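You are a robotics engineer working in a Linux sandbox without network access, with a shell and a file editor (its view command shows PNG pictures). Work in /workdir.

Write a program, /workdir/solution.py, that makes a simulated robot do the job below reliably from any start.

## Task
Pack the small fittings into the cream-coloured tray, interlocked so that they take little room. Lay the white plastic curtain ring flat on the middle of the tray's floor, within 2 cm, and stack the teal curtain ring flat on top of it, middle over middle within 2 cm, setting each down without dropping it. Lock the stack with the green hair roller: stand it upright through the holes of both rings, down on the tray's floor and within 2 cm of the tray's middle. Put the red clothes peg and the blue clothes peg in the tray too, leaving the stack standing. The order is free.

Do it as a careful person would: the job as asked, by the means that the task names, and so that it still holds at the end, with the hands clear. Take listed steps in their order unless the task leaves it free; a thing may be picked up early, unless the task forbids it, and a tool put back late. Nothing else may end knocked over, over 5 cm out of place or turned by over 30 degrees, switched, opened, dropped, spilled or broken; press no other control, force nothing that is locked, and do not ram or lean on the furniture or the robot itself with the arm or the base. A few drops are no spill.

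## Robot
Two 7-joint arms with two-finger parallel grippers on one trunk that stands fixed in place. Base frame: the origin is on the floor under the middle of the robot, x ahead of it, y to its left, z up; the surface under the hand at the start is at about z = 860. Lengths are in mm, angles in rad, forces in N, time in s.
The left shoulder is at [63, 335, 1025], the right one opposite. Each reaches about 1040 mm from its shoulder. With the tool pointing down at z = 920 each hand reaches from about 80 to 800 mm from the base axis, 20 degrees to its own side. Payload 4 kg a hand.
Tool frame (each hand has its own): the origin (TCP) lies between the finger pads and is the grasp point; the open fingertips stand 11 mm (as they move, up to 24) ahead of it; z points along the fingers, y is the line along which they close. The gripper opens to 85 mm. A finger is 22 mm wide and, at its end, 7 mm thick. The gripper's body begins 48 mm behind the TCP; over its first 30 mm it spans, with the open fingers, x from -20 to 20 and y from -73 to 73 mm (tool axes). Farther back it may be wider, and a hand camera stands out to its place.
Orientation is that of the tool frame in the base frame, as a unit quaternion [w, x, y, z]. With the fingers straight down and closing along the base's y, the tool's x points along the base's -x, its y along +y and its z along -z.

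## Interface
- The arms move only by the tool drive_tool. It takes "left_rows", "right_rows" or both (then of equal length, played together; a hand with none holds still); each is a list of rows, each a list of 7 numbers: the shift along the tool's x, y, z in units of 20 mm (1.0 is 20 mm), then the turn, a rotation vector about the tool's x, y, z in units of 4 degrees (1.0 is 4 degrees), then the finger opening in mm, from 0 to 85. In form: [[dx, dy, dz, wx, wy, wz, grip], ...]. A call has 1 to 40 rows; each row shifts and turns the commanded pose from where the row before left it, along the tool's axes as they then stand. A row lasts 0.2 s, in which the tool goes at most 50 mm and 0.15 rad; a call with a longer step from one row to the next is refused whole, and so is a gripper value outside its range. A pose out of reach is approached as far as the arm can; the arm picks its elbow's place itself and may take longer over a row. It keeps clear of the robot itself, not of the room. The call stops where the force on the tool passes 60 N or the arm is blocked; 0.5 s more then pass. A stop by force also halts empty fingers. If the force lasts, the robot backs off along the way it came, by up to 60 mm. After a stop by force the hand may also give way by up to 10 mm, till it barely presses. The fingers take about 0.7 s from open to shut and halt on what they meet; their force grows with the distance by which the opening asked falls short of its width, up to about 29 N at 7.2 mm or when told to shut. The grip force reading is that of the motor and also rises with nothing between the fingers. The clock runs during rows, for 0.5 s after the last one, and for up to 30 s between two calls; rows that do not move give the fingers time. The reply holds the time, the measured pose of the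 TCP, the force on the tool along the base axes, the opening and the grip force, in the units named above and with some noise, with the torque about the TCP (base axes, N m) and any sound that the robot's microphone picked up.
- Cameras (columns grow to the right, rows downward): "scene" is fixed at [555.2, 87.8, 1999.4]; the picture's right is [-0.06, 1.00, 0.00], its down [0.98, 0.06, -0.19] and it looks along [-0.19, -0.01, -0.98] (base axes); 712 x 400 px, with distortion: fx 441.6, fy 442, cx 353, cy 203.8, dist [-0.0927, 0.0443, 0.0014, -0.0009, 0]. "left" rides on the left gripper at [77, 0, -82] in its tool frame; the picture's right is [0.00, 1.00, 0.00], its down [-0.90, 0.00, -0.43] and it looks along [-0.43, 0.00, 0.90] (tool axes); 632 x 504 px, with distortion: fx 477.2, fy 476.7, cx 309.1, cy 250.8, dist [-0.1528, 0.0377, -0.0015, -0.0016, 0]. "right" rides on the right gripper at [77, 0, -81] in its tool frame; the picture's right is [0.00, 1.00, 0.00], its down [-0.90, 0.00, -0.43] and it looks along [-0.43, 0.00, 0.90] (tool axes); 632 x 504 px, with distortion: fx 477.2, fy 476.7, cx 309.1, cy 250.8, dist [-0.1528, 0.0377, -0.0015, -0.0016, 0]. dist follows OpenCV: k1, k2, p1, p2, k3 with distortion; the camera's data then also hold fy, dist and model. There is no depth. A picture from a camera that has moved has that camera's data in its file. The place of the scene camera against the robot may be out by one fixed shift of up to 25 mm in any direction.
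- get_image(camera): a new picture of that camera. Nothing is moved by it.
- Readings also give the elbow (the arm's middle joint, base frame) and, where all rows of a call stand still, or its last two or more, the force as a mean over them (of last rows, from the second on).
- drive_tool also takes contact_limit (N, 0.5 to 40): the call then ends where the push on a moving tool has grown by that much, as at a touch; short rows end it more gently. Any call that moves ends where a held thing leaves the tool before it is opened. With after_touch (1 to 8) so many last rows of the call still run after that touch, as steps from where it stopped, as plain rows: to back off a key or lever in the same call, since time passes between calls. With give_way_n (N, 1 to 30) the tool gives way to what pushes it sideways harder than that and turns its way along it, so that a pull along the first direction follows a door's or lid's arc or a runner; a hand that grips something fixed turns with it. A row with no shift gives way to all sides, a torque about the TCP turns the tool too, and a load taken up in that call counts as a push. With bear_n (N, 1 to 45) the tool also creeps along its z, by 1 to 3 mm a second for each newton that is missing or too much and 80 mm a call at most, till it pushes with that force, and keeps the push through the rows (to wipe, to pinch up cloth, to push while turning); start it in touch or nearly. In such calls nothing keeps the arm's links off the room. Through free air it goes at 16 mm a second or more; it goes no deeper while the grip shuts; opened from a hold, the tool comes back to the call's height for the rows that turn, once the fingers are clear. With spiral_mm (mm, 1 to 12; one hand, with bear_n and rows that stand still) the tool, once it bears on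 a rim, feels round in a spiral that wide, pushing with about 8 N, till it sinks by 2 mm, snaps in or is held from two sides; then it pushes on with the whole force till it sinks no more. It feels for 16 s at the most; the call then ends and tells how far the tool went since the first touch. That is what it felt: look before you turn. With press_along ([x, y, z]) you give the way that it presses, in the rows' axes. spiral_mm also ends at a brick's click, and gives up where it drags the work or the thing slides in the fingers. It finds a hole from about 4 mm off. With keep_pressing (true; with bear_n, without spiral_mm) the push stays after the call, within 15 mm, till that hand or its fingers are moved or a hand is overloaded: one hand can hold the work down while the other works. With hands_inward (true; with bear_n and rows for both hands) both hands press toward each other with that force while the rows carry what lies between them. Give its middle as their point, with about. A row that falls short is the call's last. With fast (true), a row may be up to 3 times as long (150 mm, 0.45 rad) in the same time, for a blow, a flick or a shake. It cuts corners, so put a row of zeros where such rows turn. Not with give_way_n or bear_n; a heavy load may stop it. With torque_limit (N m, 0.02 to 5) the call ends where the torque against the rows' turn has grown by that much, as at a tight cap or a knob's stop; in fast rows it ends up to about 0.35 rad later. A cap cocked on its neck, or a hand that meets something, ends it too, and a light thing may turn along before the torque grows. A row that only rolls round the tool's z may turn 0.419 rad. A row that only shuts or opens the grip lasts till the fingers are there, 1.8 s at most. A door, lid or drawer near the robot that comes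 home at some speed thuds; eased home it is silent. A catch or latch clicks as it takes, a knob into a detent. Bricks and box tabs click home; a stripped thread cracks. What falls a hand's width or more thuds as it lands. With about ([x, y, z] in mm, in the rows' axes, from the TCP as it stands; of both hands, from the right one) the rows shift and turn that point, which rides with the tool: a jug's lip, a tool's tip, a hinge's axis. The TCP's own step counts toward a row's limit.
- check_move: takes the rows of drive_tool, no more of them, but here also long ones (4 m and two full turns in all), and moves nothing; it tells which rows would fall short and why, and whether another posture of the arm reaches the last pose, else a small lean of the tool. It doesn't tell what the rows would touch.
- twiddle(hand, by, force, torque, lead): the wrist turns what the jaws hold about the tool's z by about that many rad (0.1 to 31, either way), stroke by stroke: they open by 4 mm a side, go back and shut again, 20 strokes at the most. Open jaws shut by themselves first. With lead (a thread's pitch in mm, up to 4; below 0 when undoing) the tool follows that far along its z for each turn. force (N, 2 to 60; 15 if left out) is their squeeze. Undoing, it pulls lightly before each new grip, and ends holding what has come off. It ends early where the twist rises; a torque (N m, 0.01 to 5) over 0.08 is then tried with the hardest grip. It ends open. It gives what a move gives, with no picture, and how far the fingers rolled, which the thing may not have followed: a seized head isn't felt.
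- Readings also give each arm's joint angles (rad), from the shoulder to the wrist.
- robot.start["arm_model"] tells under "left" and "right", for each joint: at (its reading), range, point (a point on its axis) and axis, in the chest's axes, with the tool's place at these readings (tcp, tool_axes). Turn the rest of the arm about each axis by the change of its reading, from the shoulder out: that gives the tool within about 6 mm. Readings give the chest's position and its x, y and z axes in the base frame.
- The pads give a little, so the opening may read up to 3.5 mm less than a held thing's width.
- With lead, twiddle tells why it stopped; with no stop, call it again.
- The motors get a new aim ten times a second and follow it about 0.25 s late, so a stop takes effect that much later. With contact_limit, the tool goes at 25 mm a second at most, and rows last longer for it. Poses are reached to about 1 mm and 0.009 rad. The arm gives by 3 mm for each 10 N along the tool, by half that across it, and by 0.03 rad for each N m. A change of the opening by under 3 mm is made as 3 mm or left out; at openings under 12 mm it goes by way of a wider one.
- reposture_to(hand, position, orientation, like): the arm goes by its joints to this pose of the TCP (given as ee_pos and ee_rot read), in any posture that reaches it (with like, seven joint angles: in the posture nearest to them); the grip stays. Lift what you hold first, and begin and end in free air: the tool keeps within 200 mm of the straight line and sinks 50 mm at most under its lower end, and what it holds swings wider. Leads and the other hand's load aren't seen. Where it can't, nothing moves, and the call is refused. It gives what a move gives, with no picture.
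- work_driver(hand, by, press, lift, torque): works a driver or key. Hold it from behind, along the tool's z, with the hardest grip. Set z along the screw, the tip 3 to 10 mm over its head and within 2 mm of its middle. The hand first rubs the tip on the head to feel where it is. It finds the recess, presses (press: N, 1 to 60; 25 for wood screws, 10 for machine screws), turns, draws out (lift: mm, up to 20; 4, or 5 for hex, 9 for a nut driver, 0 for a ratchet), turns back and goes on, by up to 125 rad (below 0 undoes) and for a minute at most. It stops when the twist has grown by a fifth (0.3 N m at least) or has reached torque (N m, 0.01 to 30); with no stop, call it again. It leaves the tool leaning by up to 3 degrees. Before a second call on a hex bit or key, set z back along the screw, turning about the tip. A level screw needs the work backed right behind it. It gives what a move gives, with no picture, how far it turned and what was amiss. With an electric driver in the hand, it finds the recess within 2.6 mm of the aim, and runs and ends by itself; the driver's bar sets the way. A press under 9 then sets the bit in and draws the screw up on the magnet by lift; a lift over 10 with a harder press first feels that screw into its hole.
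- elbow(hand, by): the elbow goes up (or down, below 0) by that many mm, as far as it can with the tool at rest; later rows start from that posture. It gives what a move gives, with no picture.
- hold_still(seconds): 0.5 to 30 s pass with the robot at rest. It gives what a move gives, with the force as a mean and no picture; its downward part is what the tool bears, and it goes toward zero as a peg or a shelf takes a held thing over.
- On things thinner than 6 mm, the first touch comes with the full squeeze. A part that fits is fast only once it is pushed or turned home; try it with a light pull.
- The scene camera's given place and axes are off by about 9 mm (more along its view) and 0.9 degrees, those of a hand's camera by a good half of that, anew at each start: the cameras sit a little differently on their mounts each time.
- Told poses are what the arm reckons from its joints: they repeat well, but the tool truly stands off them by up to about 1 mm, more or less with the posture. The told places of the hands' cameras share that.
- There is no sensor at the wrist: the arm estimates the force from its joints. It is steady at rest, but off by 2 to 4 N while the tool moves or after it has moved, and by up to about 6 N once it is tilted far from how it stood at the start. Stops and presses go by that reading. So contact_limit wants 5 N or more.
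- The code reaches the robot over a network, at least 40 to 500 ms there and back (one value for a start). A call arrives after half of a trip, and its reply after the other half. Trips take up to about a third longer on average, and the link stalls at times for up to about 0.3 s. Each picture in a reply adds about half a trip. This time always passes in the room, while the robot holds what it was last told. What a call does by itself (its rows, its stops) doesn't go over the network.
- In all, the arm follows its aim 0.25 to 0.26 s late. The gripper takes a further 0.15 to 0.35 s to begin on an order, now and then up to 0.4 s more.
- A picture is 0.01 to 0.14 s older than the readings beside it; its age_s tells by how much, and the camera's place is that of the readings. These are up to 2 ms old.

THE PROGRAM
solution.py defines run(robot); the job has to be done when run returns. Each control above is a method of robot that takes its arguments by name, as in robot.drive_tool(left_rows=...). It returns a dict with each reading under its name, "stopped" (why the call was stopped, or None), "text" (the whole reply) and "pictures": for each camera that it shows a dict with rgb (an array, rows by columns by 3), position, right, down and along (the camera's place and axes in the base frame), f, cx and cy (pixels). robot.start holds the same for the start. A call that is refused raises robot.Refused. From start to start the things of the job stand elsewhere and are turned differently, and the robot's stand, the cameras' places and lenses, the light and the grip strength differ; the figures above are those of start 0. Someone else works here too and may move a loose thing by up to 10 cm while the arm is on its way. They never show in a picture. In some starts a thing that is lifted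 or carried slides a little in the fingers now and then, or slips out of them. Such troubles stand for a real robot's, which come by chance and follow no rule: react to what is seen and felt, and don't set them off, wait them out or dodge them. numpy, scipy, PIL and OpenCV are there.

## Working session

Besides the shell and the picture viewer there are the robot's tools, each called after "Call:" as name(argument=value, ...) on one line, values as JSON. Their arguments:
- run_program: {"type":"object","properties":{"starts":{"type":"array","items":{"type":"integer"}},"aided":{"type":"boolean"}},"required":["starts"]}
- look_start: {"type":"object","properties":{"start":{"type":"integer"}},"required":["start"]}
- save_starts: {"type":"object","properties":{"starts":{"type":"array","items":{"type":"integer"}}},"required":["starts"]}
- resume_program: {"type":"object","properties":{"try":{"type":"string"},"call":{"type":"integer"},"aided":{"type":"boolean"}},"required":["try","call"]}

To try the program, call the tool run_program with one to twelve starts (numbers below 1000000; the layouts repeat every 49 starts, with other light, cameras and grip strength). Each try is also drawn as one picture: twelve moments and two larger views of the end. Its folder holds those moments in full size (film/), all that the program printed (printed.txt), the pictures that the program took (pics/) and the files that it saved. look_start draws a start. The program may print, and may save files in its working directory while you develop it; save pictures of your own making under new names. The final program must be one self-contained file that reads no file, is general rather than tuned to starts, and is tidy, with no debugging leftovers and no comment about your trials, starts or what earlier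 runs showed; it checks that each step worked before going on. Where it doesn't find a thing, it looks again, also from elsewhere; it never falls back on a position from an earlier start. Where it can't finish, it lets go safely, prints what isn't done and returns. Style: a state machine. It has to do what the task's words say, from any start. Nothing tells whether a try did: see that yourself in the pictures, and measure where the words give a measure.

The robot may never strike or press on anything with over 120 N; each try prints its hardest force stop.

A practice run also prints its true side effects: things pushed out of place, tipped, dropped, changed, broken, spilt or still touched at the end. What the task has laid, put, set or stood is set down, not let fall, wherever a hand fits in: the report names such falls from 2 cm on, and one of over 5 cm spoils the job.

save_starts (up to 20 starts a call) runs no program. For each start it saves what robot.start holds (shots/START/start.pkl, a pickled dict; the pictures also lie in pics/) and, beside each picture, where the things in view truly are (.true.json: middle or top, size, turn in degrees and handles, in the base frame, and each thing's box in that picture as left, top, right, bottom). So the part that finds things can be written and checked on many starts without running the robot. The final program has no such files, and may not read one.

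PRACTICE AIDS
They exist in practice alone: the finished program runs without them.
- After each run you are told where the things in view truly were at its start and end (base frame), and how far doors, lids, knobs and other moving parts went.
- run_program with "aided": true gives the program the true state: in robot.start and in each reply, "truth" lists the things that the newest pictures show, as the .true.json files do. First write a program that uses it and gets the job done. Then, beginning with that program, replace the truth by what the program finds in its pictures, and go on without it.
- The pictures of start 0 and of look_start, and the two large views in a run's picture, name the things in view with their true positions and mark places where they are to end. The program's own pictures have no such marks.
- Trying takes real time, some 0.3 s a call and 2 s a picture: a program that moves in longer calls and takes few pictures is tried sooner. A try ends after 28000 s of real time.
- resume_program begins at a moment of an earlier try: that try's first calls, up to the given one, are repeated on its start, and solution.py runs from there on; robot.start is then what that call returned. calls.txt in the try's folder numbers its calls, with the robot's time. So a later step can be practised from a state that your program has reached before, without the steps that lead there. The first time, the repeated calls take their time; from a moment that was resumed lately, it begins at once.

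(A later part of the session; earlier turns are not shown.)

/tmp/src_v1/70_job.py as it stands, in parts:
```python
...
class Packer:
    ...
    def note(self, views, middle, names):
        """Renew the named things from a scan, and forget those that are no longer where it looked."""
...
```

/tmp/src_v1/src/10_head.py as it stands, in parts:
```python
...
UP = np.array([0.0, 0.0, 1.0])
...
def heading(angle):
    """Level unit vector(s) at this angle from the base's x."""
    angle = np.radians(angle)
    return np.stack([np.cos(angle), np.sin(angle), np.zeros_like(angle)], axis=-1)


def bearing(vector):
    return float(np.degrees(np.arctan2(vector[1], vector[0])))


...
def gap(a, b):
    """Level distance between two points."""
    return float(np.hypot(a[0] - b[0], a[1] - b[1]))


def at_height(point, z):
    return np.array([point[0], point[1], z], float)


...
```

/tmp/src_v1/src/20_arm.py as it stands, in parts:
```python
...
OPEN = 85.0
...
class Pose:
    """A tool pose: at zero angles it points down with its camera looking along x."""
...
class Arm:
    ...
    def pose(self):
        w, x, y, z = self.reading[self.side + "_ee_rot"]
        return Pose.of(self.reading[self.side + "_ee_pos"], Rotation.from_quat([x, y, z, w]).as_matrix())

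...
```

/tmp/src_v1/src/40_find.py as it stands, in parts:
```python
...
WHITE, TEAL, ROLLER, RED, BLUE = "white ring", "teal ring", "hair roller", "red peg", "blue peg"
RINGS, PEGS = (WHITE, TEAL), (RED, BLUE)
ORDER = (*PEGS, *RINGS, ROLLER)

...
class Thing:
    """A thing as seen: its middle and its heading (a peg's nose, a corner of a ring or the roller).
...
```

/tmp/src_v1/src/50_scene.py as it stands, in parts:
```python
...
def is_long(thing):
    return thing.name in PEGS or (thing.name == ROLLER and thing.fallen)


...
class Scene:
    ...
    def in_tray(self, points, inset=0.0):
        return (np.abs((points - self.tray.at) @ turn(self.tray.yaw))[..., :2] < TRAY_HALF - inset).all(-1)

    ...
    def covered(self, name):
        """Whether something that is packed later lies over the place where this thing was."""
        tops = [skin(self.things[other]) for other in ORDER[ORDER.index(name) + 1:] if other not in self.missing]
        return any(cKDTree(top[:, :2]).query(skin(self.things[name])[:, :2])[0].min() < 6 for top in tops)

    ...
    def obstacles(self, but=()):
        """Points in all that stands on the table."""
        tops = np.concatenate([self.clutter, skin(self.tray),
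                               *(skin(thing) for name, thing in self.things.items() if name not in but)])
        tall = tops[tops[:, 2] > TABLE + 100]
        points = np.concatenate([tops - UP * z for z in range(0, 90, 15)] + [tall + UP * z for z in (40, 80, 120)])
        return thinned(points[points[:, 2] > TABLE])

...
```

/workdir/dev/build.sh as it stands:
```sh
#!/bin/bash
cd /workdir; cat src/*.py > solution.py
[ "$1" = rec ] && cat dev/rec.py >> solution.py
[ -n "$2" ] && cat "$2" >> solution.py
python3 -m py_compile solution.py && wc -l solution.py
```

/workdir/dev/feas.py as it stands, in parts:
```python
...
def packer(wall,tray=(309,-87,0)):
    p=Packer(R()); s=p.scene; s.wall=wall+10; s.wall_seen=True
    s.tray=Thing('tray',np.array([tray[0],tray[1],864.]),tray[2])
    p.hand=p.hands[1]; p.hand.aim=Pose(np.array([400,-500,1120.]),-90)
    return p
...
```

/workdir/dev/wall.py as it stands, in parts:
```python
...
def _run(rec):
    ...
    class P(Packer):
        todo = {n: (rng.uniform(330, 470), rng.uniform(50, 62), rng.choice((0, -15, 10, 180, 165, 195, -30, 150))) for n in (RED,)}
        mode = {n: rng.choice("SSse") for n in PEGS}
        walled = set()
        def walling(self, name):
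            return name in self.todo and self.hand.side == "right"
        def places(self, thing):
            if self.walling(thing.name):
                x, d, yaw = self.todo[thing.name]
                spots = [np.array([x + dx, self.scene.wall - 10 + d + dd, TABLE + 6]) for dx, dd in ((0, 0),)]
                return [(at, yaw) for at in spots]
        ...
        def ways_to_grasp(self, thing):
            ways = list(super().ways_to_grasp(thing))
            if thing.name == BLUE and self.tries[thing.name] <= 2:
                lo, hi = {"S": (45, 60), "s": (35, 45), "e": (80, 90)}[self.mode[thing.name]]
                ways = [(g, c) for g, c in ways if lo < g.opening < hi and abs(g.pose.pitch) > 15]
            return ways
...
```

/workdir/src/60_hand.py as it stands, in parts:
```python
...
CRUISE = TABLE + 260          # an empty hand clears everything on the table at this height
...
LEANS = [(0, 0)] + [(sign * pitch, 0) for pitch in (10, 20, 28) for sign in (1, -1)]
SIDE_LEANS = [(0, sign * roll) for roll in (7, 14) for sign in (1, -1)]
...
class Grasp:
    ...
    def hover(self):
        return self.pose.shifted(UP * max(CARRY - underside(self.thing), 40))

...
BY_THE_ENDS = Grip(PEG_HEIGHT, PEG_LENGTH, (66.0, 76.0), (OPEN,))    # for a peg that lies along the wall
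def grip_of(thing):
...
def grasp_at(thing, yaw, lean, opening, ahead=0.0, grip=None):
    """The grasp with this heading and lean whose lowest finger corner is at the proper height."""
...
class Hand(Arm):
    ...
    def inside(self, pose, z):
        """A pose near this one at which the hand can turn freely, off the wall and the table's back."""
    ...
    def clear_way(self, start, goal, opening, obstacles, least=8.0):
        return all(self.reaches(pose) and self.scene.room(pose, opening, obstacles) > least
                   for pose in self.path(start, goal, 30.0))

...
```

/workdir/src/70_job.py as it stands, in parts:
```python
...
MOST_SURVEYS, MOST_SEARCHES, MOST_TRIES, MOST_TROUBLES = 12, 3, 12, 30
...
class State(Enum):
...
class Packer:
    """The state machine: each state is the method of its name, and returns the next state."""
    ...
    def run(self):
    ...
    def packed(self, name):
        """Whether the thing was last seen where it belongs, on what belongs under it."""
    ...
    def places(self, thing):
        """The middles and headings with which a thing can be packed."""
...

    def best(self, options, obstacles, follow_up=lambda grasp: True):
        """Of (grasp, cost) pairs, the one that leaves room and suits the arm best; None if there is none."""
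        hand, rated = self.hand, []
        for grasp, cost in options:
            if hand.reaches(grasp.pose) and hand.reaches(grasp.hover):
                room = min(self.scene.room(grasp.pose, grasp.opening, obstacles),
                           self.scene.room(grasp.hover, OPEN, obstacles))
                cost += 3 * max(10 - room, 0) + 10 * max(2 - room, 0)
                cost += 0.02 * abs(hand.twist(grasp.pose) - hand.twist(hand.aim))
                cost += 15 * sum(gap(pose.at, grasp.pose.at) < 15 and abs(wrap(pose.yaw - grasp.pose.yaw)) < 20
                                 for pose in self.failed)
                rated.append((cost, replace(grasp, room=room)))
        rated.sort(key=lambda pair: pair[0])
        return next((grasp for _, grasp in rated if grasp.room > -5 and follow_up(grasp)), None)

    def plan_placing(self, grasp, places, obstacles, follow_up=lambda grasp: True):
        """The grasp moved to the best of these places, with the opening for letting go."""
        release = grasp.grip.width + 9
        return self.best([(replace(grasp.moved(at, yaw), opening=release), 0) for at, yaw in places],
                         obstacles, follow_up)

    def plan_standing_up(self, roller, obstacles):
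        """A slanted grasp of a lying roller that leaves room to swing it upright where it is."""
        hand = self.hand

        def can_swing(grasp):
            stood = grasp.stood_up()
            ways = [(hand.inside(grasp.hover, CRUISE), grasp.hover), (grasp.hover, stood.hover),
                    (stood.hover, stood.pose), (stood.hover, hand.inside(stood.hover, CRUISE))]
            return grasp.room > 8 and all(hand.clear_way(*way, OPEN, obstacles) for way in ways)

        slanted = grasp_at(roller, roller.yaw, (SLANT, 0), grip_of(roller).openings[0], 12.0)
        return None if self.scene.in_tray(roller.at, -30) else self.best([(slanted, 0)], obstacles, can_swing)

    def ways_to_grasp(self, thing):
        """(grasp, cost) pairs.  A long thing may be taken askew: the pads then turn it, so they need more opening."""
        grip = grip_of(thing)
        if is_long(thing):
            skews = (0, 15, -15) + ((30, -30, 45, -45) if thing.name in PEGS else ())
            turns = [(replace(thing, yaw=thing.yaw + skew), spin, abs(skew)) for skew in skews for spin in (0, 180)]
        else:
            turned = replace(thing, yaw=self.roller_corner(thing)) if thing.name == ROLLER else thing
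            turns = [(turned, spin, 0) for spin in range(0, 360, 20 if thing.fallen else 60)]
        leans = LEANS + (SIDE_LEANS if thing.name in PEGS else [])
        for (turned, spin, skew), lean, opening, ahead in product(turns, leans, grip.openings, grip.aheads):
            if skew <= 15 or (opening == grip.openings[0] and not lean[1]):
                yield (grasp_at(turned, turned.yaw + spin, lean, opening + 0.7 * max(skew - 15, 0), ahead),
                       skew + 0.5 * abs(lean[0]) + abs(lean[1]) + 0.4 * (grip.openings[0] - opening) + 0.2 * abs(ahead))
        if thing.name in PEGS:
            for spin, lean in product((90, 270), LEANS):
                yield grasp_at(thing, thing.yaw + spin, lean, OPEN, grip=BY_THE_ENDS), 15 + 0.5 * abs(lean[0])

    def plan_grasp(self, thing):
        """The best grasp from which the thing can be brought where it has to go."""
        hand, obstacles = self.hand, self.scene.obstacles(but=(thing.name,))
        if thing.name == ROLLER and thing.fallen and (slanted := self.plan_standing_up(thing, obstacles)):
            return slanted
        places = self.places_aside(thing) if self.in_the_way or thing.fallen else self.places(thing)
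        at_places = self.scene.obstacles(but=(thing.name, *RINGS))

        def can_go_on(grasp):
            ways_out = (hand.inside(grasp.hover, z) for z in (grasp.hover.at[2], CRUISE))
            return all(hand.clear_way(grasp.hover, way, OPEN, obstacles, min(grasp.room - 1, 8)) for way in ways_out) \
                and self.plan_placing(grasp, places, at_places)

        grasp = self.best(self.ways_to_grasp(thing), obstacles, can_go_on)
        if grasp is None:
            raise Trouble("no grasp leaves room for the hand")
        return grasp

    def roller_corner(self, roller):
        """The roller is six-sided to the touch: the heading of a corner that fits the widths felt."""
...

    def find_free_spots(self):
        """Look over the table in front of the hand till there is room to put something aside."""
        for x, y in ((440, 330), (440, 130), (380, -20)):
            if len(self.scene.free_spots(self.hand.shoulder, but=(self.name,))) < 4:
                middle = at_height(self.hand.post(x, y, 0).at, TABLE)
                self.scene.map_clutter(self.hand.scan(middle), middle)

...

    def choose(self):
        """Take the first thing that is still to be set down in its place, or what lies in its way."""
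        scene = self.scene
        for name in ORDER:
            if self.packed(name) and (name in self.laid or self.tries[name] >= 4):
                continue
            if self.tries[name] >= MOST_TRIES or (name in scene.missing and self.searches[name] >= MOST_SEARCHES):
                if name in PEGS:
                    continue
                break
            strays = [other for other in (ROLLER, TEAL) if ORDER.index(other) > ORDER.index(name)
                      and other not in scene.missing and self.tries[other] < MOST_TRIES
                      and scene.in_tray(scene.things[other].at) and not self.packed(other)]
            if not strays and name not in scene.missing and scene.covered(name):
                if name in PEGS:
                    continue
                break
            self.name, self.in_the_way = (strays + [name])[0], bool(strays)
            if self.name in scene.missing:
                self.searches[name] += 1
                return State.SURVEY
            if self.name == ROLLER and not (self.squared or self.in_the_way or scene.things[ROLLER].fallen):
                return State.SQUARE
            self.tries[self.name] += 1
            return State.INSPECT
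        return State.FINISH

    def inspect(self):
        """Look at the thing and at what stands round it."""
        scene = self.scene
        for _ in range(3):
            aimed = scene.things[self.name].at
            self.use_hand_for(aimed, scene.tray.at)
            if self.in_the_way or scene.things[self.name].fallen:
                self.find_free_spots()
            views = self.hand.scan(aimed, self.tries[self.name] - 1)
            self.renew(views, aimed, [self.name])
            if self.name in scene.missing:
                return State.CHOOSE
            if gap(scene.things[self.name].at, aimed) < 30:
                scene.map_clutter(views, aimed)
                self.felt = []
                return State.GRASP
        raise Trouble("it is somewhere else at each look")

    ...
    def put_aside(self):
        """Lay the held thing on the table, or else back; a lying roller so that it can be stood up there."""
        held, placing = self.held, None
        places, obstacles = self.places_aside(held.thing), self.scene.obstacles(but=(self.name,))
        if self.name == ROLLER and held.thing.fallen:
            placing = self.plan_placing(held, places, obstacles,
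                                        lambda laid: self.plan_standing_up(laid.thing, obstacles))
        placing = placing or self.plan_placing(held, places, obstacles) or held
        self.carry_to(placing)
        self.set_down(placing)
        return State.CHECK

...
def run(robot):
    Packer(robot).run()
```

```bash
cd /workdir; for s in 2 4 9 10 13 17; do touch runs/024_start$s/AIDED; echo "== $s"; grep -E '\] (grasp|width|placing|set down|walled|trouble|wall) ' runs/024_start$s/debug.txt | sed -E 's/ +/ /g; s/ s[0-9.]+>/>/g' | cut -c1-130; done
```

```text
== 2
[38] wall -589.00 <tray [396. -56. 864.] y112> <blue peg [ 311.4 -252.9 867. ] y279> <hair roller [420.9 441. 891. ] y0> <red peg 
[60] trouble no grasp leaves room for the hand
[78] grasp <red peg [ 443.7 -328.4 867. ] y141> ([ 433.6 -320.2 887.3] y141 p0 r0) o30 room75
[82] width 0.00
[84] trouble the grip reads 0.0 mm
[111] grasp <red peg [ 388.8 -279.7 867. ] y161> ([ 376.5 -275.4 887.3] y-19 p0 r0) o30 room36
[115] width 12.40
[116] placing <red peg [448.1 -34.1 870. ] y112> ([443.3 -22. 891.1] y-68 p0 r0) o22 room5
[124] set down 1.20 12.40
[145] grasp <blue peg [ 311.6 -250.9 867. ] y279> ([ 316.3 -250.1 881.1] y-171 p-20 r0) o85 room2
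[149] width 72.00
[150] placing <blue peg [344.2 -76.2 870. ] y292> ([349.2 -74.2 884.9] y-158 p-20 r0) o81 room9
[159] set down 1.10 72.00
== 4
[38] wall -590.00 <tray [ 397.4 -131.2 864. ] y149> <red peg [ 438.1 -334.4 867. ] y44> <teal ring [515.9 494.4 866. ] y0> <white 
[56] trouble no grasp leaves room for the hand
[74] grasp <red peg [ 437.3 -334.6 867. ] y44> ([ 446.7 -325.6 887.3] y-136 p0 r0) o30 room18
[78] width 12.30
[79] placing <red peg [426.8 -83.7 870. ] y149> ([415.5 -76.8 890.4] y-31 p0 r0) o22 room4
[87] set down 1.00 12.30
[113] grasp <blue peg [ 264.9 -287.3 867. ] y339> ([ 266.6 -282.8 881.1] y69 p20 r0) o85 room37
[117] width 72.00
[118] placing <blue peg [ 367.8 -179.4 870. ] y149> ([ 365.2 -183.7 885.3] y-121 p20 r0) o81 room4
[126] set down 1.00 72.00
== 9
[37] wall -640.00 <tray [388.3 -81.4 864. ] y65> <white ring [ 294.8 -301.1 866. ] y0> <teal ring [295.6 214.9 866. ] y0> <blue pe
[55] grasp <red peg [ 428.5 -355.7 867. ] y153> ([ 430.6 -351.5 881.1] y-117 p-20 r0) o85 room8
[59] width 72.20
[60] placing <red peg [ 405.1 -591.1 866. ] y165> ([ 406.3 -586.6 880.8] y-105 p-20 r0) o81 room19
[69] set down 1.10 72.20
[71] walled red peg (405.09385535027957, 58.91765727022573, 165)
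[91] grasp <red peg [ 405.7 -590.4 867. ] y165> ([ 406.9 -585.8 881.1] y-105 p-20 r0) o85 room20
[95] width 0.00
[97] trouble the grip reads 0.0 mm
[125] grasp <red peg [ 430.7 -504.6 867. ] y175> ([ 417.8 -503.6 887.3] y175 p0 r0) o30 room45
[129] width 11.80
[130] placing <red peg [338. -57.9 870. ] y245> ([332.6 -69.3 890.9] y-115 p0 r0) o22 room5
[138] set down 1.10 11.80
[158] grasp <blue peg [ 293.3 -248.6 867. ] y-214> ([ 289.1 -245.7 889.6] y146 p-20 r0) o51 room3
[162] width 11.10
[163] placing <blue peg [ 439.2 -104.8 870. ] y245> ([ 437.8 -107.8 895.7] y-115 p-20 r0) o22 room2
[170] set down 1.10 11.10
== 10
[37] wall -637.00 <tray [398.1 -18.8 864. ] y79> <hair roller [507. 280.5 891. ] y0> <teal ring [267. 295.5 866. ] y0> <red peg [ 
[53] trouble no grasp leaves room for the hand
[71] grasp <red peg [ 307.1 -436. 867. ] y147> ([ 296.2 -428.9 887.3] y147 p0 r0) o30 room66
[75] width 0.00
[77] trouble the grip reads 0.0 mm
[103] grasp <red peg [ 287.2 -492.3 867. ] y141> ([ 277.1 -484. 887.3] y141 p0 r0) o30 room30
[107] width 12.20
[108] placing <red peg [342.7 -9.2 870. ] y260> ([340.2 -22.6 890.9] y-100 p0 r0) o22 room5
[116] set down 0.70 12.20
[136] grasp <blue peg [ 322.5 -286.8 867. ] y284> ([ 327.1 -285.6 881.1] y-166 p-20 r0) o85 room12
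[140] width 72.00
[141] placing <blue peg [453. -29.7 870. ] y79> ([447.7 -28.7 884.9] y-11 p-20 r0) o81 room9
[149] set down 0.60 72.00
== 13
[41] wall -688.00 <tray [ 363.3 -103.3 864. ] y120> <red peg [ 321. -476.1 867. ] y118> <teal ring [472.3 309.1 866. ] y0> <hair r
[59] grasp <red peg [ 320. -475.9 867. ] y116> ([ 318.1 -476.8 879.9] y26 p-10 r0) o85 room3
[63] width 72.00
[64] placing <red peg [ 364. -646.3 866. ] y0> ([ 364. -643.2 877.8] y-90 p-10 r0) o81 room4
[73] set down 1.20 72.00
[75] walled red peg (363.95224335963366, 51.688911392750136, 0)
[98] grasp <red peg [ 364.4 -647.2 867. ] y1> ([ 364.3 -642.4 881.1] y-89 p-20 r0) o85 room28
[102] width 72.00
[103] placing <red peg [ 314.7 -130.9 870. ] y300> ([ 319.5 -128.1 884.5] y-150 p-20 r0) o81 room9
[111] set down 1.20 72.00
[132] grasp <blue peg [ 271.5 -330.5 867. ] y-28> ([ 289.8 -340.3 889.6] y152 p-20 r0) o51 room60
[136] trouble the fingers met something on the way down
[155] grasp <blue peg [ 273.1 -328.2 867. ] y62> ([ 283. -309.8 889.6] y62 p20 r0) o51 room44
[159] trouble the fingers met something on the way down
[178] grasp <blue peg [ 269.2 -329. 867. ] y16> ([ 281.6 -325.4 887.3] y-164 p0 r0) o30 room47
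[182] width 12.40
[183] placing <blue peg [411.2 -74.6 870. ] y120> ([404.9 -63.7 891.1] y-60 p0 r0) o22 room5
[191] set down 1.00 12.40
== 17
[37] wall -688.00 <tray [ 404.5 -146.7 864. ] y25> <blue peg [ 303.7 -352.8 867. ] y-147> <white ring [ 279.5 -443.2 866. ] y0> <t
[55] grasp <red peg [ 440.6 -499.9 867. ] y-161> ([ 438.2 -493. 881.6] y-71 p-28 r0) o85 room47
[59] width 0.00
[61] trouble the grip reads 0.0 mm
[90] grasp <red peg [ 455.9 -581. 867. ] y-153> ([ 452.6 -574.6 881.6] y-63 p-28 r0) o85 room74
[94] width 72.00
[95] placing <red peg [ 427.3 -646.5 866. ] y150> ([ 430.9 -640.3 880.1] y-120 p-28 r0) o81 room7
[102] set down 0.80 72.00
[104] walled red peg (427.3252133343043, 51.47150452906058, 150)
[127] grasp <red peg [ 427.7 -645.2 867. ] y152> ([ 431.1 -638.8 881.6] y-118 p-28 r0) o85 room11
[131] width 72.40
[132] placing <red peg [ 427.9 -196.9 870. ] y205> ([ 424.9 -190.5 884.8] y-65 p-28 r0) o81 room2
[140] set down 0.90 72.40
[164] grasp <blue peg [ 305.6 -353.2 867. ] y-102> ([ 301.3 -373.6 889.6] y-102 p20 r0) o51 room18
[168] trouble the fingers met something on the way down
[188] grasp <blue peg [ 304.1 -352.9 867. ] y-193> ([ 299.1 -351.8 889.6] y167 p-20 r0) o51 room27
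[192] width 11.20
[193] placing <blue peg [380.6 -95.4 870. ] y205> ([376.5 -97.3 895.5] y-155 p-20 r0) o22 room2
[201] set down 0.90 11.20
```

```bash
cd /workdir; python3 - <<'E'
J='src/70_job.py'
s=open(J).read()
i,j=s.index('    def ways_to_grasp(self, thing):'),s.index("    def plan_grasp(self, thing):")
new='''    def ways_to_grasp(self, thing):
        """(grasp, cost) pairs.  A long thing may be taken askew: the pads then turn it between them."""
        grip, peg = grip_of(thing), thing.name in PEGS
        if thing.name == ROLLER and not thing.fallen:
            thing = replace(thing, yaw=self.roller_corner(thing))
        skews = (0, 15, -15, 30, -30, 45, -45) if peg else (0, 15, -15) if is_long(thing) else (0,)
        spins = range(0, 360, 180 if is_long(thing) else 20 if thing.fallen else 60)
        leans = LEANS + (SIDE_LEANS if peg else [])
        for skew, spin, lean, opening, ahead in product(skews, spins, leans, grip.openings, grip.aheads):
            wider, tighter = 0.7 * max(abs(skew) - 15, 0), grip.openings[0] - opening
            if wider and (tighter or lean in SIDE_LEANS):
                continue
            yaw = thing.yaw + skew
            turned = replace(thing, at=thing.at + ahead * (heading(thing.yaw) - heading(yaw)), yaw=yaw)
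            yield (grasp_at(turned, yaw + spin, lean, opening + wider, ahead),
                   abs(skew) + 0.5 * abs(lean[0]) + abs(lean[1]) + 0.4 * tighter + 0.2 * abs(ahead))
        if peg:
            for spin, lean in product((90, 270), LEANS):
                yield grasp_at(thing, thing.yaw + spin, lean, OPEN, grip=BY_THE_ENDS), 12 + 0.5 * abs(lean[0])

'''
s=s[:i]+new+s[j:]
i,j=s.index('    def choose(self):'),s.index("    def inspect(self):")
new='''    def choose(self):
        """Take the first thing that is still to be packed; a peg that gives trouble waits till the stack is done."""
        for names, most_tries in ((PEGS, MOST_TRIES // 2), (STACK, MOST_TRIES), (PEGS, MOST_TRIES)):
            for name in names:
                if self.packed(name) and (name in self.laid or self.tries[name] >= 4):
                    continue
                if self.tries[name] < most_tries and (state := self.begin(name)):
                    return state
                if name in STACK:
                    break
        return State.FINISH

'''
s=s[:i]+new+s[j:]
i=s.index('    def find_free_spots(self):')
s=s[:i]+'''    def begin(self, name):
        """The state in which work on a thing begins, or on what lies in its way; None if there is no way to it."""
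        scene = self.scene
        if name in scene.missing and self.searches[name] >= MOST_SEARCHES:
            return None
        strays = [other for other in (ROLLER, TEAL) if ORDER.index(other) > ORDER.index(name)
                  and other not in scene.missing and self.tries[other] < MOST_TRIES
                  and scene.in_tray(scene.things[other].at) and not self.packed(other)]
        if not strays and name not in scene.missing and scene.covered(name):
            return None
        self.name, self.in_the_way = (strays + [name])[0], bool(strays)
        if self.name in scene.missing:
            self.searches[name] += 1
            return State.SURVEY
        if self.name == ROLLER and not (self.squared or self.in_the_way or scene.things[ROLLER].fallen):
            return State.SQUARE
        self.tries[self.name] += 1
        return State.INSPECT

'''+s[i:]
open(J,'w').write(s)
F='src/40_find.py'
s=open(F).read()
s=s.replace('''RINGS, PEGS = (WHITE, TEAL), (RED, BLUE)
ORDER = (*PEGS, *RINGS, ROLLER)''','''RINGS, PEGS, STACK = (WHITE, TEAL), (RED, BLUE), (WHITE, TEAL, ROLLER)
ORDER = PEGS + STACK''')
open(F,'w').write(s)
E
cat > dev/feas2.py <<'E'
from feas import *
# things beside the tray's outer wall, and pegs packed last
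def near_tray(name,side,d,yaw,tray):
    p=packer(-700,tray); s=p.scene
    z={ROLLER:891}.get(name,866)
    if name in (TEAL,ROLLER): s.note(Thing(WHITE,s.tray.at+UP*6,13))
    if name==ROLLER: s.note(Thing(TEAL,s.tray.at+UP*18,13))
    at=at_height(s.tray.at+heading(tray[2]+side)*((85 if side%180==0 else 100)+d),z)
    t=Thing(name,at,yaw); s.note(t); p.name=name; p.hand=min(p.hands,key=lambda h:gap(h.shoulder,at)); p.hand.aim=Pose(at_height(at,1120),bearing(at-p.hand.shoulder)+180)
    try: return p.plan_grasp(t)
    except Trouble: return None
ch=lambda g:'X' if g is None else ('e' if g.opening>80 else 'S' if g.grip.width<13 and g.opening>45 else 's' if g.grip.width<13 and g.opening>35 else '.') if g.room>2 else 'o'
for name,ds,yaws in ((RED,(20,40,55),range(0,360,30)),(TEAL,(30,40,55),range(0,60,10)),(ROLLER,(18,30,45),range(0,60,10))):
    for d in ds:
        print(name,d,*(''.join(ch(near_tray(name,side,d,y,(400,-100,20))) for y in yaws) for side in (0,90,180,270)),flush=True)
print('peg last')
for tray in ((300,-100),(400,0),(500,-100),(360,200)):
  row=''
  for ty in range(0,180,20):
    p=packer(-700,(*tray,ty)); s=p.scene
    s.note(Thing(WHITE,s.tray.at+UP*6,13)); s.note(Thing(TEAL,s.tray.at+UP*18,13)); s.note(Thing(ROLLER,s.tray.at+UP*31,13))
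    s.note(Thing(BLUE,s.tray.at+UP*6+56*heading(ty+90),ty))
    t=Thing(RED,np.array([400,-400,866.]),40); s.note(t); p.name=RED
    try:
        g=p.plan_grasp(t); q=p.plan_placing(g,p.places(t),s.obstacles(but=(RED,*RINGS))); row+=f' {ch(g)}{g.pose.pitch:.0f}/{q.room:.0f}'
    except Trouble: row+=' X'
  print(tray,row)
E
(dev/py dev/feas.py p 45 60 >/tmp/t.txt) & dev/py dev/feas2.py; wait; cat /tmp/t.txt
```

```text
red peg 20 ...oooooooo. oo....oooooo ooooo....ooo oeoooooe....
red peg 40 ....e....ee. ee.....e.... ...ee.....e. ......e.....
red peg 55 ............ ............ ............ ............
teal ring 30 ...... ...... ...... ......
teal ring 40 ...... ...... ...... ......
teal ring 55 ...... ...... ...... ......
hair roller 18 .....o ...... ...... ......
hair roller 30 ...... ...... ...... ......
hair roller 45 ...... ...... ...... ......
peg last
(300, -100)  .0/-2 .0/-2 .0/-2 .0/-2 .0/-2 .0/-2 .0/-2 .0/-2 .0/-2
(400, 0)  .0/-2 .0/-2 .0/-2 .0/-2 .0/-2 .0/-2 .0/-2 .0/-2 .0/-2
(500, -100)  .0/-2 .0/-2 .0/-2 .0/-2 .0/-2 .0/-2 .0/-2 .0/-2 .0/-2
(360, 200)  .0/-2 .0/-2 .0/-2 .0/-2 .0/-2 .0/-2 .0/-2 .0/-2 .0/-2
wall -700
45 eoSs........sSSoeeeoSSss......sSSoee eeSs.........sSSeeeeSSss.......sSoee eees..........sSeeeeeSss.......ssoee eees..........sseeeeeoss.......ssoee
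60 eSs.........sSeeeeeSSs........sSeeee ees..........seeeeeeSs.........seeee eee...........eeeeeees..........eeee eeee..........eeeeeeee..........eeee
wall -600
45 ooSs.......ssoooeeooSSss......sSSoee eees..........sSeeeeeSss.......ssoee eees...........seeeeeoss.......ssoee eees...........seeeeeoss.......ssoee
60 eSs.........sseeeeeSSs.......ssSeeee eee...........eeeeeeee..........eeee eeee...........eeeeeee..........eeee eeee...........eeeeeeee.........eeee
```

```bash
cd /workdir; python3 - <<'E'
J='src/70_job.py'
s=open(J).read()
def sub(a,b):
    global s
    assert s.count(a)==1,(a,s.count(a)); s=s.replace(a,b)
sub('''    def best(self, options, obstacles, follow_up=lambda grasp: True):
        """Of (grasp, cost) pairs, the one that leaves room and suits the arm best; None if there is none."""''',
'''    def best(self, options, obstacles, further_cost=lambda grasp: 0):
        """Of (grasp, cost) pairs, the one that leaves room and suits the arm and what follows best; or None."""''')
sub('''        rated.sort(key=lambda pair: pair[0])
        return next((grasp for _, grasp in rated if grasp.room > -5 and follow_up(grasp)), None)
''','''        least, chosen = np.inf, None
        for cost, grasp in sorted(rated, key=lambda pair: pair[0]):
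            if grasp.room > -5 and cost < least and (total := cost + further_cost(grasp)) < least:
                least, chosen = total, grasp
        return chosen
''')
sub("places, obstacles, follow_up=lambda grasp: True):","places, obstacles, further_cost=lambda grasp: 0):")
sub("                         obstacles, follow_up)","                         obstacles, further_cost)")
sub("        def can_swing(grasp):","        def swinging(grasp):")
sub("            return grasp.room > 8 and all(hand.clear_way(*way, OPEN, obstacles) for way in ways)","            return 0 if grasp.room > 8 and all(hand.clear_way(*way, OPEN, obstacles) for way in ways) else np.inf")
sub("obstacles, can_swing)","obstacles, swinging)")
sub('''        def can_go_on(grasp):
            ways_out = (hand.inside(grasp.hover, z) for z in (grasp.hover.at[2], CRUISE))
            return all(hand.clear_way(grasp.hover, way, OPEN, obstacles, min(grasp.room - 1, 8)) for way in ways_out) \\
                and self.plan_placing(grasp, places, at_places)
''','''        def going_on(grasp):
            ways_out = (hand.inside(grasp.hover, z) for z in (grasp.hover.at[2], CRUISE))
            clear = all(hand.clear_way(grasp.hover, way, OPEN, obstacles, min(grasp.room - 1, 8)) for way in ways_out)
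            placing = clear and self.plan_placing(grasp, places, at_places)
            return 10 * max(2 - placing.room, 0) if placing else np.inf
''')
sub("obstacles, can_go_on)","obstacles, going_on)")
sub("lambda laid: self.plan_standing_up(laid.thing, obstacles))","lambda laid: 0 if self.plan_standing_up(laid.thing, obstacles) else np.inf)")
open(J,'w').write(s)
E
(time dev/py dev/feas.py p 60 >/tmp/t.txt) & time dev/py dev/feas2.py; wait; cat /tmp/t.txt
```

```text
red peg 20 ...oooooooo. oo....oooooo ooooo....ooo oeoooooe....
red peg 40 ....e....ee. ee.....e.... ...ee.....e. ......e.....
red peg 55 ............ ............ ............ ............
teal ring 30 ...... ...... ...... ......
teal ring 40 ...... ...... ...... ......
teal ring 55 ...... ...... ...... ......
hair roller 18 .....o ...... ...... ......
hair roller 30 ...... ...... ...... ......
hair roller 45 ...... ...... ...... ......
peg last
(300, -100)  e0/11 e0/11 e0/11 e0/11 e0/11 e0/11 e0/11 e0/11 e0/11
(400, 0)  e0/11 e0/11 e0/11 e0/11 e0/11 e0/11 e0/11 e0/11 e0/11
(500, -100)  e0/11 e0/11 e0/11 e0/11 e0/11 e0/11 e0/11 e0/11 e0/11
(360, 200)  e0/11 e0/11 e0/11 e0/11 e0/11 e0/11 e0/11 e0/11 e0/11
wall -700
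60 eSSsSs......sSeeeeeSSSss......sSeeee eeSsSs......sseeeeeeSSss.......seeee eeesSs......sseeeeeeeSss.......seeee eeeeSs......sseeeeeeeess.......seeee
wall -600
60 eoSsSs......sseeeeeoSSss.....ssSeeee eeeeSs......sseeeeeeeess.......seeee eeeeSss.....sseeeeeeeess.......seeee eeeeess......seeeeeeeees.......seeee
real	0m24.006s
user	0m23.343s
sys	0m0.071s

real	0m26.648s
user	0m25.559s
sys	0m0.070s
```

```bash
cd /workdir; sed -i 's/return 10 \* max(2 - placing.room, 0) if placing/return 5 * max(2 - placing.room, 0) if placing/; s/abs(skew) + 0.5 \* abs(lean\[0\]) + abs(lean\[1\]) + 0.4 \* tighter/abs(skew) + wider + 0.5 * abs(lean[0]) + abs(lean[1]) + 0.4 * tighter/' src/70_job.py
dev/py dev/feas.py p 60 80
python3 - <<'E'
s=open('/workdir/dev/wall.py').read()
s=s.replace('rng.choice("SSse")','rng.choice("SSs")').replace('thing.name == BLUE and self.tries[thing.name] <= 2','thing.name in PEGS and self.tries[thing.name] <= 3').replace("for n in (RED,)}","for n in ()}").replace("abs(g.pose.pitch) > 15","abs(g.pose.pitch) > 25")
open('/workdir/dev/skew.py','w').write(s)
E
dev/build.sh rec dev/skew.py
```

```text
wall -700
60 eSs.........sSeeeeeSss........sSeeee ees..........seeeeeess.........seeee eee...........eeeeeees..........eeee eeee..........eeeeeeee..........eeee
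80 e...........eeeeeee...........eeeeee ee...........eeeeeeee.........eeeeee ee............eeeeeee.........eeeeee ee............eeeeeeee.........eeeee
wall -600
60 eos..........seeeeeoss.......ssSeeee eeee..........eeeeeeee..........eeee eeee...........eeeeeee..........eeee eeee...........eeeeeeee.........eeee
80 eee..........eeeeeeee.........eeeeee ee............eeeeeeee.........eeeee ee............eeeeeeeee........eeeee ee............eeeeeeeee........eeeee
1878 solution.py
```

Call:
run_program(starts=[13,17,24], aided=true)

```text
start 13: the program ran to its end; ended at 203 s after 122 calls; force stops 0; side effects: none; picture: runs/025_start13/film.png
truly, at the start (base frame, mm): curtain ring middle [474.0, -473.0, 866.0], turned 175.0 degrees; sorting tray top [364.0, -103.0, 864.0], turned -60.0 degrees; curtain ring middle [469.0, 308.0, 866.0], turned -4.0 degrees; hair roller middle [465.0, 150.0, 891.0], turned -40.0 degrees; clothes peg middle [325.0, -474.0, 866.0], turned 117.0 degrees; sorting tray middle [364.0, -103.0, 882.0], turned -60.0 degrees; clothes peg middle [274.0, -333.0, 866.0], turned 17.0 degrees; peg jaw middle [274.0, -325.0, 866.0], turned to -0.0 degrees (shut 0.0, open 18.0); peg jaw middle [317.0, -476.0, 866.0], turned to -0.0 degrees (shut 0.0, open 18.0); bath sponge middle [580.0, -300.0, 876.0]; rechargeable battery middle [630.0, -172.0, 885.0], turned -90.0 degrees; electric toothbrush middle [700.0, -180.0, 971.0], turned -90.0 degrees; rechargeable battery middle [630.0, -108.0, 885.0], turned -90.0 degrees; rechargeable battery middle [650.0, -140.0, 885.0], turned -90.0 degrees; rechargeable battery middle [650.0, -76.0, 885.0], turned -90.0 degrees; wax tin middle [620.0, 200.0, 895.0], turned -90.0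 degrees
truly, at the end (base frame, mm): curtain ring middle [474.0, -473.0, 866.0], turned 175.0 degrees; sorting tray top [364.0, -103.0, 864.0], turned -60.0 degrees; curtain ring middle [469.0, 308.0, 866.0], turned -4.0 degrees; hair roller middle [465.0, 150.0, 891.0], turned -40.0 degrees; clothes peg middle [309.0, -131.0, 870.0], turned -61.0 degrees; sorting tray middle [364.0, -103.0, 882.0], turned -60.0 degrees; clothes peg middle [407.0, -76.0, 870.0], turned -59.0 degrees; peg jaw middle [317.0, -128.0, 870.0], turned to -0.0 degrees (shut 0.0, open 18.0); teal gel nail stand middle [580.0, 400.0, 873.0], turned -90.0 degrees; bath sponge middle [580.0, -300.0, 876.0]; nail polish bottle middle [610.0, 300.0, 896.0], turned -70.0 degrees
truly, parts that move: peg jaw turns from 0 (shut) to 18 (open) degrees: -0 at the start, -0 to -0 on the way, -0 at the end; peg jaw turns from 0 (shut) to 18 (open) degrees: -0 at the start, -0 to -0 on the way, -0 at the end; peg jaw turns from 0 (shut) to 18 (open) degrees: -0 at the start, -0 to -0 on the way, -0 at the end; wax warmer dial turns from 0 (shut) to 240 (open) degrees: 0 at the start, 0 to 0 on the way, 0 at the end; water flosser switch turns from 0 (shut) to 20 (open) degrees: -0 at the start, -0 to -0 on the way, -0 at the end; peg jaw turns from 0 (shut) to 18 (open) degrees: -0 at the start, -0 to -0 on the way, -0 at the end; peg jaw turns from 0 (shut) to 18 (open) degrees: -0 at the start, -0 to -0 on the way, -0 at the end; peg jaw turns from 0 (shut) to 18 (open) degrees: -0 at the start, -0 to -0 on the way, -0 at the end
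Not done: white ring, teal ring, hair roller

start 17: the program ran to its end; ended at 284 s after 137 calls; force stops 0; side effects: none; picture: runs/025_start17/film.png
truly, at the start (base frame, mm): curtain ring middle [280.0, -445.0, 866.0], turned -86.0 degrees; sorting tray top [404.0, -148.0, 864.0], turned 25.0 degrees; curtain ring middle [298.0, 187.0, 866.0], turned 8.0 degrees; hair roller middle [423.0, 301.0, 891.0], turned 6.0 degrees; clothes peg middle [439.0, -497.0, 866.0], turned -162.0 degrees; sorting tray middle [404.0, -148.0, 882.0], turned 25.0 degrees; clothes peg middle [302.0, -349.0, 866.0], turned -147.0 degrees; peg jaw middle [304.0, -357.0, 866.0], turned to -0.0 degrees (shut 0.0, open 18.0); peg jaw middle [439.0, -505.0, 866.0], turned to -0.0 degrees (shut 0.0, open 18.0); rechargeable battery middle [630.0, -92.0, 885.0], turned -90.0 degrees; rechargeable battery middle [650.0, -60.0, 885.0], turned -90.0 degrees; wax tin middle [620.0, 200.0, 895.0], turned -90.0 degrees; rechargeable battery middle [650.0, -124.0, 885.0], turned -90.0 degrees; rechargeable battery middle [630.0, -156.0, 885.0], turned -90.0 degrees; bath sponge middle [580.0, -300.0, 876.0]; electric toothbrush middle [700.0, -180.0, 971.0], turned -90.0 degrees
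truly, at the end (base frame, mm): curtain ring middle [280.0, -445.0, 866.0], turned -86.0 degrees; sorting tray top [404.0, -148.0, 864.0], turned 25.0 degrees; curtain ring middle [298.0, 187.0, 866.0], turned 8.0 degrees; hair roller middle [423.0, 301.0, 891.0], turned 6.0 degrees; clothes peg middle [426.0, -194.0, 870.0], turned -156.0 degrees; sorting tray middle [404.0, -148.0, 882.0], turned 25.0 degrees; clothes peg middle [382.0, -90.0, 870.0], turned -153.0 degrees; peg jaw middle [428.0, -202.0, 870.0], turned to -0.0 degrees (shut 0.0, open 18.0); teal gel nail stand middle [580.0, 400.0, 873.0], turned -90.0 degrees; bath sponge middle [580.0, -300.0, 876.0]; peg jaw middle [384.0, -98.0, 870.0], turned to -0.0 degrees (shut 0.0, open 18.0); nail polish bottle middle [610.0, 300.0, 896.0], turned -70.0 degrees
truly, parts that move: peg jaw turns from 0 (shut) to 18 (open) degrees: -0 at the start, -0 to -0 on the way, -0 at the end; peg jaw turns from 0 (shut) to 18 (open) degrees: -0 at the start, -0 to -0 on the way, -0 at the end; wax warmer dial turns from 0 (shut) to 240 (open) degrees: 0 at the start, 0 to 0 on the way, 0 at the end; peg jaw turns from 0 (shut) to 18 (open) degrees: -0 at the start, -0 to -0 on the way, -0 at the end; battery charger switch turns from 0 (shut) to 20 (open) degrees: 0 at the start, 0 to 0 on the way, 0 at the end; water flosser switch turns from 0 (shut) to 20 (open) degrees: -0 at the start, -0 to -0 on the way, -0 at the end; peg jaw turns from 0 (shut) to 18 (open) degrees: -0 at the start, -0 to -0 on the way, -0 at the end; peg jaw turns from 0 (shut) to 18 (open) degrees: -0 at the start, -0 to -0 on the way, -0 at the end
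Not done: white ring, teal ring, hair roller

start 24: the program ran to its end; ended at 209 s after 117 calls; force stops 0; side effects: none; picture: runs/025_start24/film.png
truly, at the start (base frame, mm): curtain ring middle [488.0, -173.0, 866.0], turned -152.0 degrees; sorting tray top [433.0, -23.0, 864.0], turned 82.0 degrees; curtain ring middle [503.0, 267.0, 866.0], turned -62.0 degrees; hair roller middle [351.0, 197.0, 891.0], turned -22.0 degrees; clothes peg middle [367.0, -400.0, 866.0], turned -45.0 degrees; sorting tray middle [433.0, -23.0, 882.0], turned 82.0 degrees; clothes peg middle [335.0, -276.0, 866.0], turned -49.0 degrees; peg jaw middle [342.0, -272.0, 866.0], turned to -0.0 degrees (shut 0.0, open 18.0); rechargeable battery middle [643.0, 38.0, 885.0], turned -90.0 degrees; wax tin middle [670.0, 200.0, 895.0], turned -90.0 degrees; rechargeable battery middle [663.0, 70.0, 885.0], turned -90.0 degrees; peg jaw middle [374.0, -396.0, 866.0], turned to -0.0 degrees (shut 0.0, open 18.0); rechargeable battery middle [663.0, 6.0, 885.0], turned -90.0 degrees; rechargeable battery middle [643.0, -26.0, 885.0], turned -90.0 degrees; bath sponge middle [630.0, -300.0, 876.0]; nail polish bottle middle [660.0, 300.0, 896.0], turned -70.0 degrees
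truly, at the end (base frame, mm): curtain ring middle [488.0, -173.0, 866.0], turned -152.0 degrees; sorting tray top [433.0, -23.0, 864.0], turned 82.0 degrees; curtain ring middle [503.0, 267.0, 866.0], turned -62.0 degrees; hair roller middle [351.0, 197.0, 891.0], turned -22.0 degrees; clothes peg middle [379.0, -14.0, 870.0], turned 81.0 degrees; sorting tray middle [433.0, -23.0, 882.0], turned 82.0 degrees; clothes peg middle [483.0, -28.0, 870.0], turned -97.0 degrees; teal gel nail stand middle [630.0, 400.0, 873.0], turned -90.0 degrees
truly, parts that move: peg jaw turns from 0 (shut) to 18 (open) degrees: -0 at the start, -0 to -0 on the way, -0 at the end; peg jaw turns from 0 (shut) to 18 (open) degrees: -0 at the start, -0 to -0 on the way, -0 at the end; wax warmer dial turns from 0 (shut) to 240 (open) degrees: 0 at the start, 0 to 0 on the way, 0 at the end; water flosser switch turns from 0 (shut) to 20 (open) degrees: -0 at the start, -0 to -0 on the way, -0 at the end; peg jaw turns from 0 (shut) to 18 (open) degrees: -0 at the start, -0 to -0 on the way, -0 at the end; peg jaw turns from 0 (shut) to 18 (open) degrees: -0 at the start, -0 to -0 on the way, -0 at the end; peg jaw turns from 0 (shut) to 18 (open) degrees: -0 at the start, -0 to -0 on the way, -0 at the end; peg jaw turns from 0 (shut) to 18 (open) degrees: -0 at the start, -0 to -0 on the way, -0 at the end
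Not done: white ring, teal ring, hair roller
```

```bash
cd /workdir; for s in 13 17 24; do touch runs/025_start$s/AIDED; grep -E '\] (grasp|width|trouble) ' runs/025_start$s/debug.txt | sed -E 's/ +/ /g; s/ s[0-9.]+>/>/g' | cut -c1-130; done
cat > dev/late.py <<'E'
def _run(rec):
    p = Packer(rec); p.tries[RED] = 6
    p.run()
E
dev/build.sh rec dev/late.py
```

```text
[60] grasp <red peg [ 326.6 -467.2 867. ] y164> ([ 325.1 -466.8 889.6] y164 p-28 r0) o51 room17
[64] width 12.00
[95] grasp <blue peg [ 271.3 -323.2 867. ] y-14> ([ 295. -329.1 889.6] y166 p-28 r0) o40 room51
[99] width 11.20
[76] grasp <red peg [ 436.6 -495.2 867. ] y-131> ([ 435.6 -496.4 889.6] y-131 p-28 r0) o40 room99
[80] width 12.40
[110] grasp <blue peg [ 306. -363. 867.] y-193> ([ 304.5 -362.6 889.6] y167 p-28 r0) o51 room19
[114] width 12.10
[56] grasp <red peg [ 365.9 -401.5 867. ] y346> ([ 389.6 -407.6 889.6] y166 p-28 r0) o40 room73
[60] width 11.20
[91] grasp <blue peg [ 342.8 -270.1 867. ] y281> ([ 347.6 -294.2 889.6] y-79 p28 r0) o40 room140
[95] width 11.20
1846 solution.py
```

Call:
run_program(starts=[30,6], aided=true)

```text
start 30: the program ran to its end; ended at 452 s after 300 calls; force stops 0; side effects: none; picture: runs/026_start30/film.png
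truly, at the start (base frame, mm): curtain ring middle [270.0, -570.0, 866.0], turned 180.0 degrees; sorting tray top [309.0, -88.0, 864.0], turned -89.0 degrees; curtain ring middle [397.0, 179.0, 866.0], turned -135.0 degrees; hair roller middle [300.0, 107.0, 891.0], turned 107.0 degrees; clothes peg middle [382.0, -606.0, 866.0], turned -37.0 degrees; sorting tray middle [309.0, -88.0, 882.0], turned -89.0 degrees; clothes peg middle [352.0, -266.0, 866.0], turned -168.0 degrees; peg jaw middle [389.0, -600.0, 866.0], turned to -0.0 degrees (shut 0.0, open 18.0); peg jaw middle [352.0, -274.0, 866.0], turned to -0.0 degrees (shut 0.0, open 18.0); rechargeable battery middle [630.0, -149.0, 885.0], turned -90.0 degrees; rechargeable battery middle [650.0, -117.0, 885.0], turned -90.0 degrees; bath sponge middle [580.0, -300.0, 876.0]; glass cloth middle [652.0, -532.0, 863.0], its own corners [[534.0, -426.0, 863.0], [544.0, -643.0, 863.0], [763.0, -634.0, 863.0], [754.0, -417.0, 863.0]], 100% lying open; rechargeable battery middle [630.0, -213.0, 885.0], turned -90.0 degrees; rechargeable battery middle [650.0, -181.0, 885.0], turned -90.0 degrees; electric toothbrush middle [700.0, -180.0, 971.0], turned -90.0 degrees
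truly, at the end (base frame, mm): curtain ring middle [307.0, -86.0, 870.0], turned -41.0 degrees; sorting tray top [309.0, -88.0, 864.0], turned -89.0 degrees; curtain ring middle [308.0, -86.0, 882.0], turned -161.0 degrees; hair roller middle [308.0, -86.0, 895.0], turned 79.0 degrees; clothes peg middle [357.0, -87.0, 870.0], turned -89.0 degrees; sorting tray middle [309.0, -88.0, 882.0], turned -89.0 degrees; clothes peg middle [248.0, -87.0, 870.0], turned -88.0 degrees; teal gel nail stand middle [580.0, 400.0, 873.0], turned -90.0 degrees; peg jaw middle [257.0, -89.0, 870.0], turned to -0.0 degrees (shut 0.0, open 18.0); bath sponge middle [580.0, -300.0, 876.0]; peg jaw middle [365.0, -89.0, 870.0], turned to -0.0 degrees (shut 0.0, open 18.0); nail polish bottle middle [610.0, 300.0, 896.0], turned -70.0 degrees
truly, parts that move: peg jaw turns from 0 (shut) to 18 (open) degrees: -0 at the start, -0 to -0 on the way, -0 at the end; peg jaw turns from 0 (shut) to 18 (open) degrees: -0 at the start, -0 to -0 on the way, -0 at the end; peg jaw turns from 0 (shut) to 18 (open) degrees: -0 at the start, -0 to -0 on the way, -0 at the end; wax warmer dial turns from 0 (shut) to 240 (open) degrees: 0 at the start, 0 to 0 on the way, 0 at the end; water flosser switch turns from 0 (shut) to 20 (open) degrees: -0 at the start, -0 to -0 on the way, -0 at the end; peg jaw turns from 0 (shut) to 18 (open) degrees: -0 at the start, -0 to -0 on the way, -0 at the end; peg jaw turns from 0 (shut) to 18 (open) degrees: -0 at the start, -0 to -0 on the way, -0 at the end; peg jaw turns from 0 (shut) to 18 (open) degrees: -0 at the start, -0 to -0 on the way, -0 at the end
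grasp, teal ring: the grip reads 0.0 mm
Done: the stack is locked and both pegs are in the tray.

start 6: the program ran to its end; ended at 510 s after 319 calls; force stops 0; side effects: none; picture: runs/026_start6/film.png
truly, at the start (base frame, mm): curtain ring middle [318.0, -445.0, 866.0], turned 72.0 degrees; sorting tray top [447.0, -45.0, 864.0], turned -144.0 degrees; curtain ring middle [672.0, 77.0, 866.0], turned -146.0 degrees; hair roller middle [280.0, 237.0, 891.0], turned 100.0 degrees; clothes peg middle [333.0, -575.0, 866.0], turned 45.0 degrees; sorting tray middle [447.0, -45.0, 882.0], turned -144.0 degrees; clothes peg middle [402.0, -374.0, 866.0], turned 156.0 degrees; peg jaw middle [396.0, -381.0, 866.0], turned to -0.0 degrees (shut 0.0, open 18.0); peg jaw middle [329.0, -568.0, 866.0], turned to -0.0 degrees (shut 0.0, open 18.0); bath sponge middle [580.0, -250.0, 876.0]; rechargeable battery middle [630.0, -75.0, 885.0], turned -90.0 degrees; rechargeable battery middle [650.0, -43.0, 885.0], turned -90.0 degrees; rechargeable battery middle [630.0, -139.0, 885.0], turned -90.0 degrees; rechargeable battery middle [650.0, -107.0, 885.0], turned -90.0 degrees; electric toothbrush middle [700.0, -130.0, 971.0], turned -90.0 degrees
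truly, at the end (base frame, mm): curtain ring middle [447.0, -45.0, 870.0], turned 100.0 degrees; sorting tray top [447.0, -47.0, 864.0], turned -144.0 degrees; curtain ring middle [447.0, -45.0, 882.0], turned -140.0 degrees; hair roller middle [447.0, -45.0, 895.0], turned 100.0 degrees; clothes peg middle [481.0, -98.0, 870.0], turned 34.0 degrees; sorting tray middle [447.0, -47.0, 882.0], turned -144.0 degrees; clothes peg middle [413.0, 5.0, 870.0], turned -143.0 degrees; teal gel nail stand middle [580.0, 450.0, 873.0], turned -90.0 degrees; nail polish bottle middle [610.0, 350.0, 896.0], turned -70.0 degrees; bath sponge middle [580.0, -250.0, 876.0]
truly, parts that move: peg jaw turns from 0 (shut) to 18 (open) degrees: -0 at the start, -0 to -0 on the way, -0 at the end; peg jaw turns from 0 (shut) to 18 (open) degrees: -0 at the start, -0 to -0 on the way, -0 at the end; wax warmer dial turns from 0 (shut) to 240 (open) degrees: 0 at the start, 0 to 0 on the way, 0 at the end; peg jaw turns from 0 (shut) to 18 (open) degrees: -0 at the start, -0 to -0 on the way, -0 at the end; water flosser switch turns from 0 (shut) to 20 (open) degrees: -0 at the start, -0 to -0 on the way, -0 at the end; battery charger switch turns from 0 (shut) to 20 (open) degrees: 0 at the start, 0 to 0 on the way, 0 at the end; peg jaw turns from 0 (shut) to 18 (open) degrees: -0 at the start, -0 to -0 on the way, -0 at the end; peg jaw turns from 0 (shut) to 18 (open) degrees: -0 at the start, -0 to -0 on the way, -0 at the end
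Done: the stack is locked and both pegs are in the tray.
```

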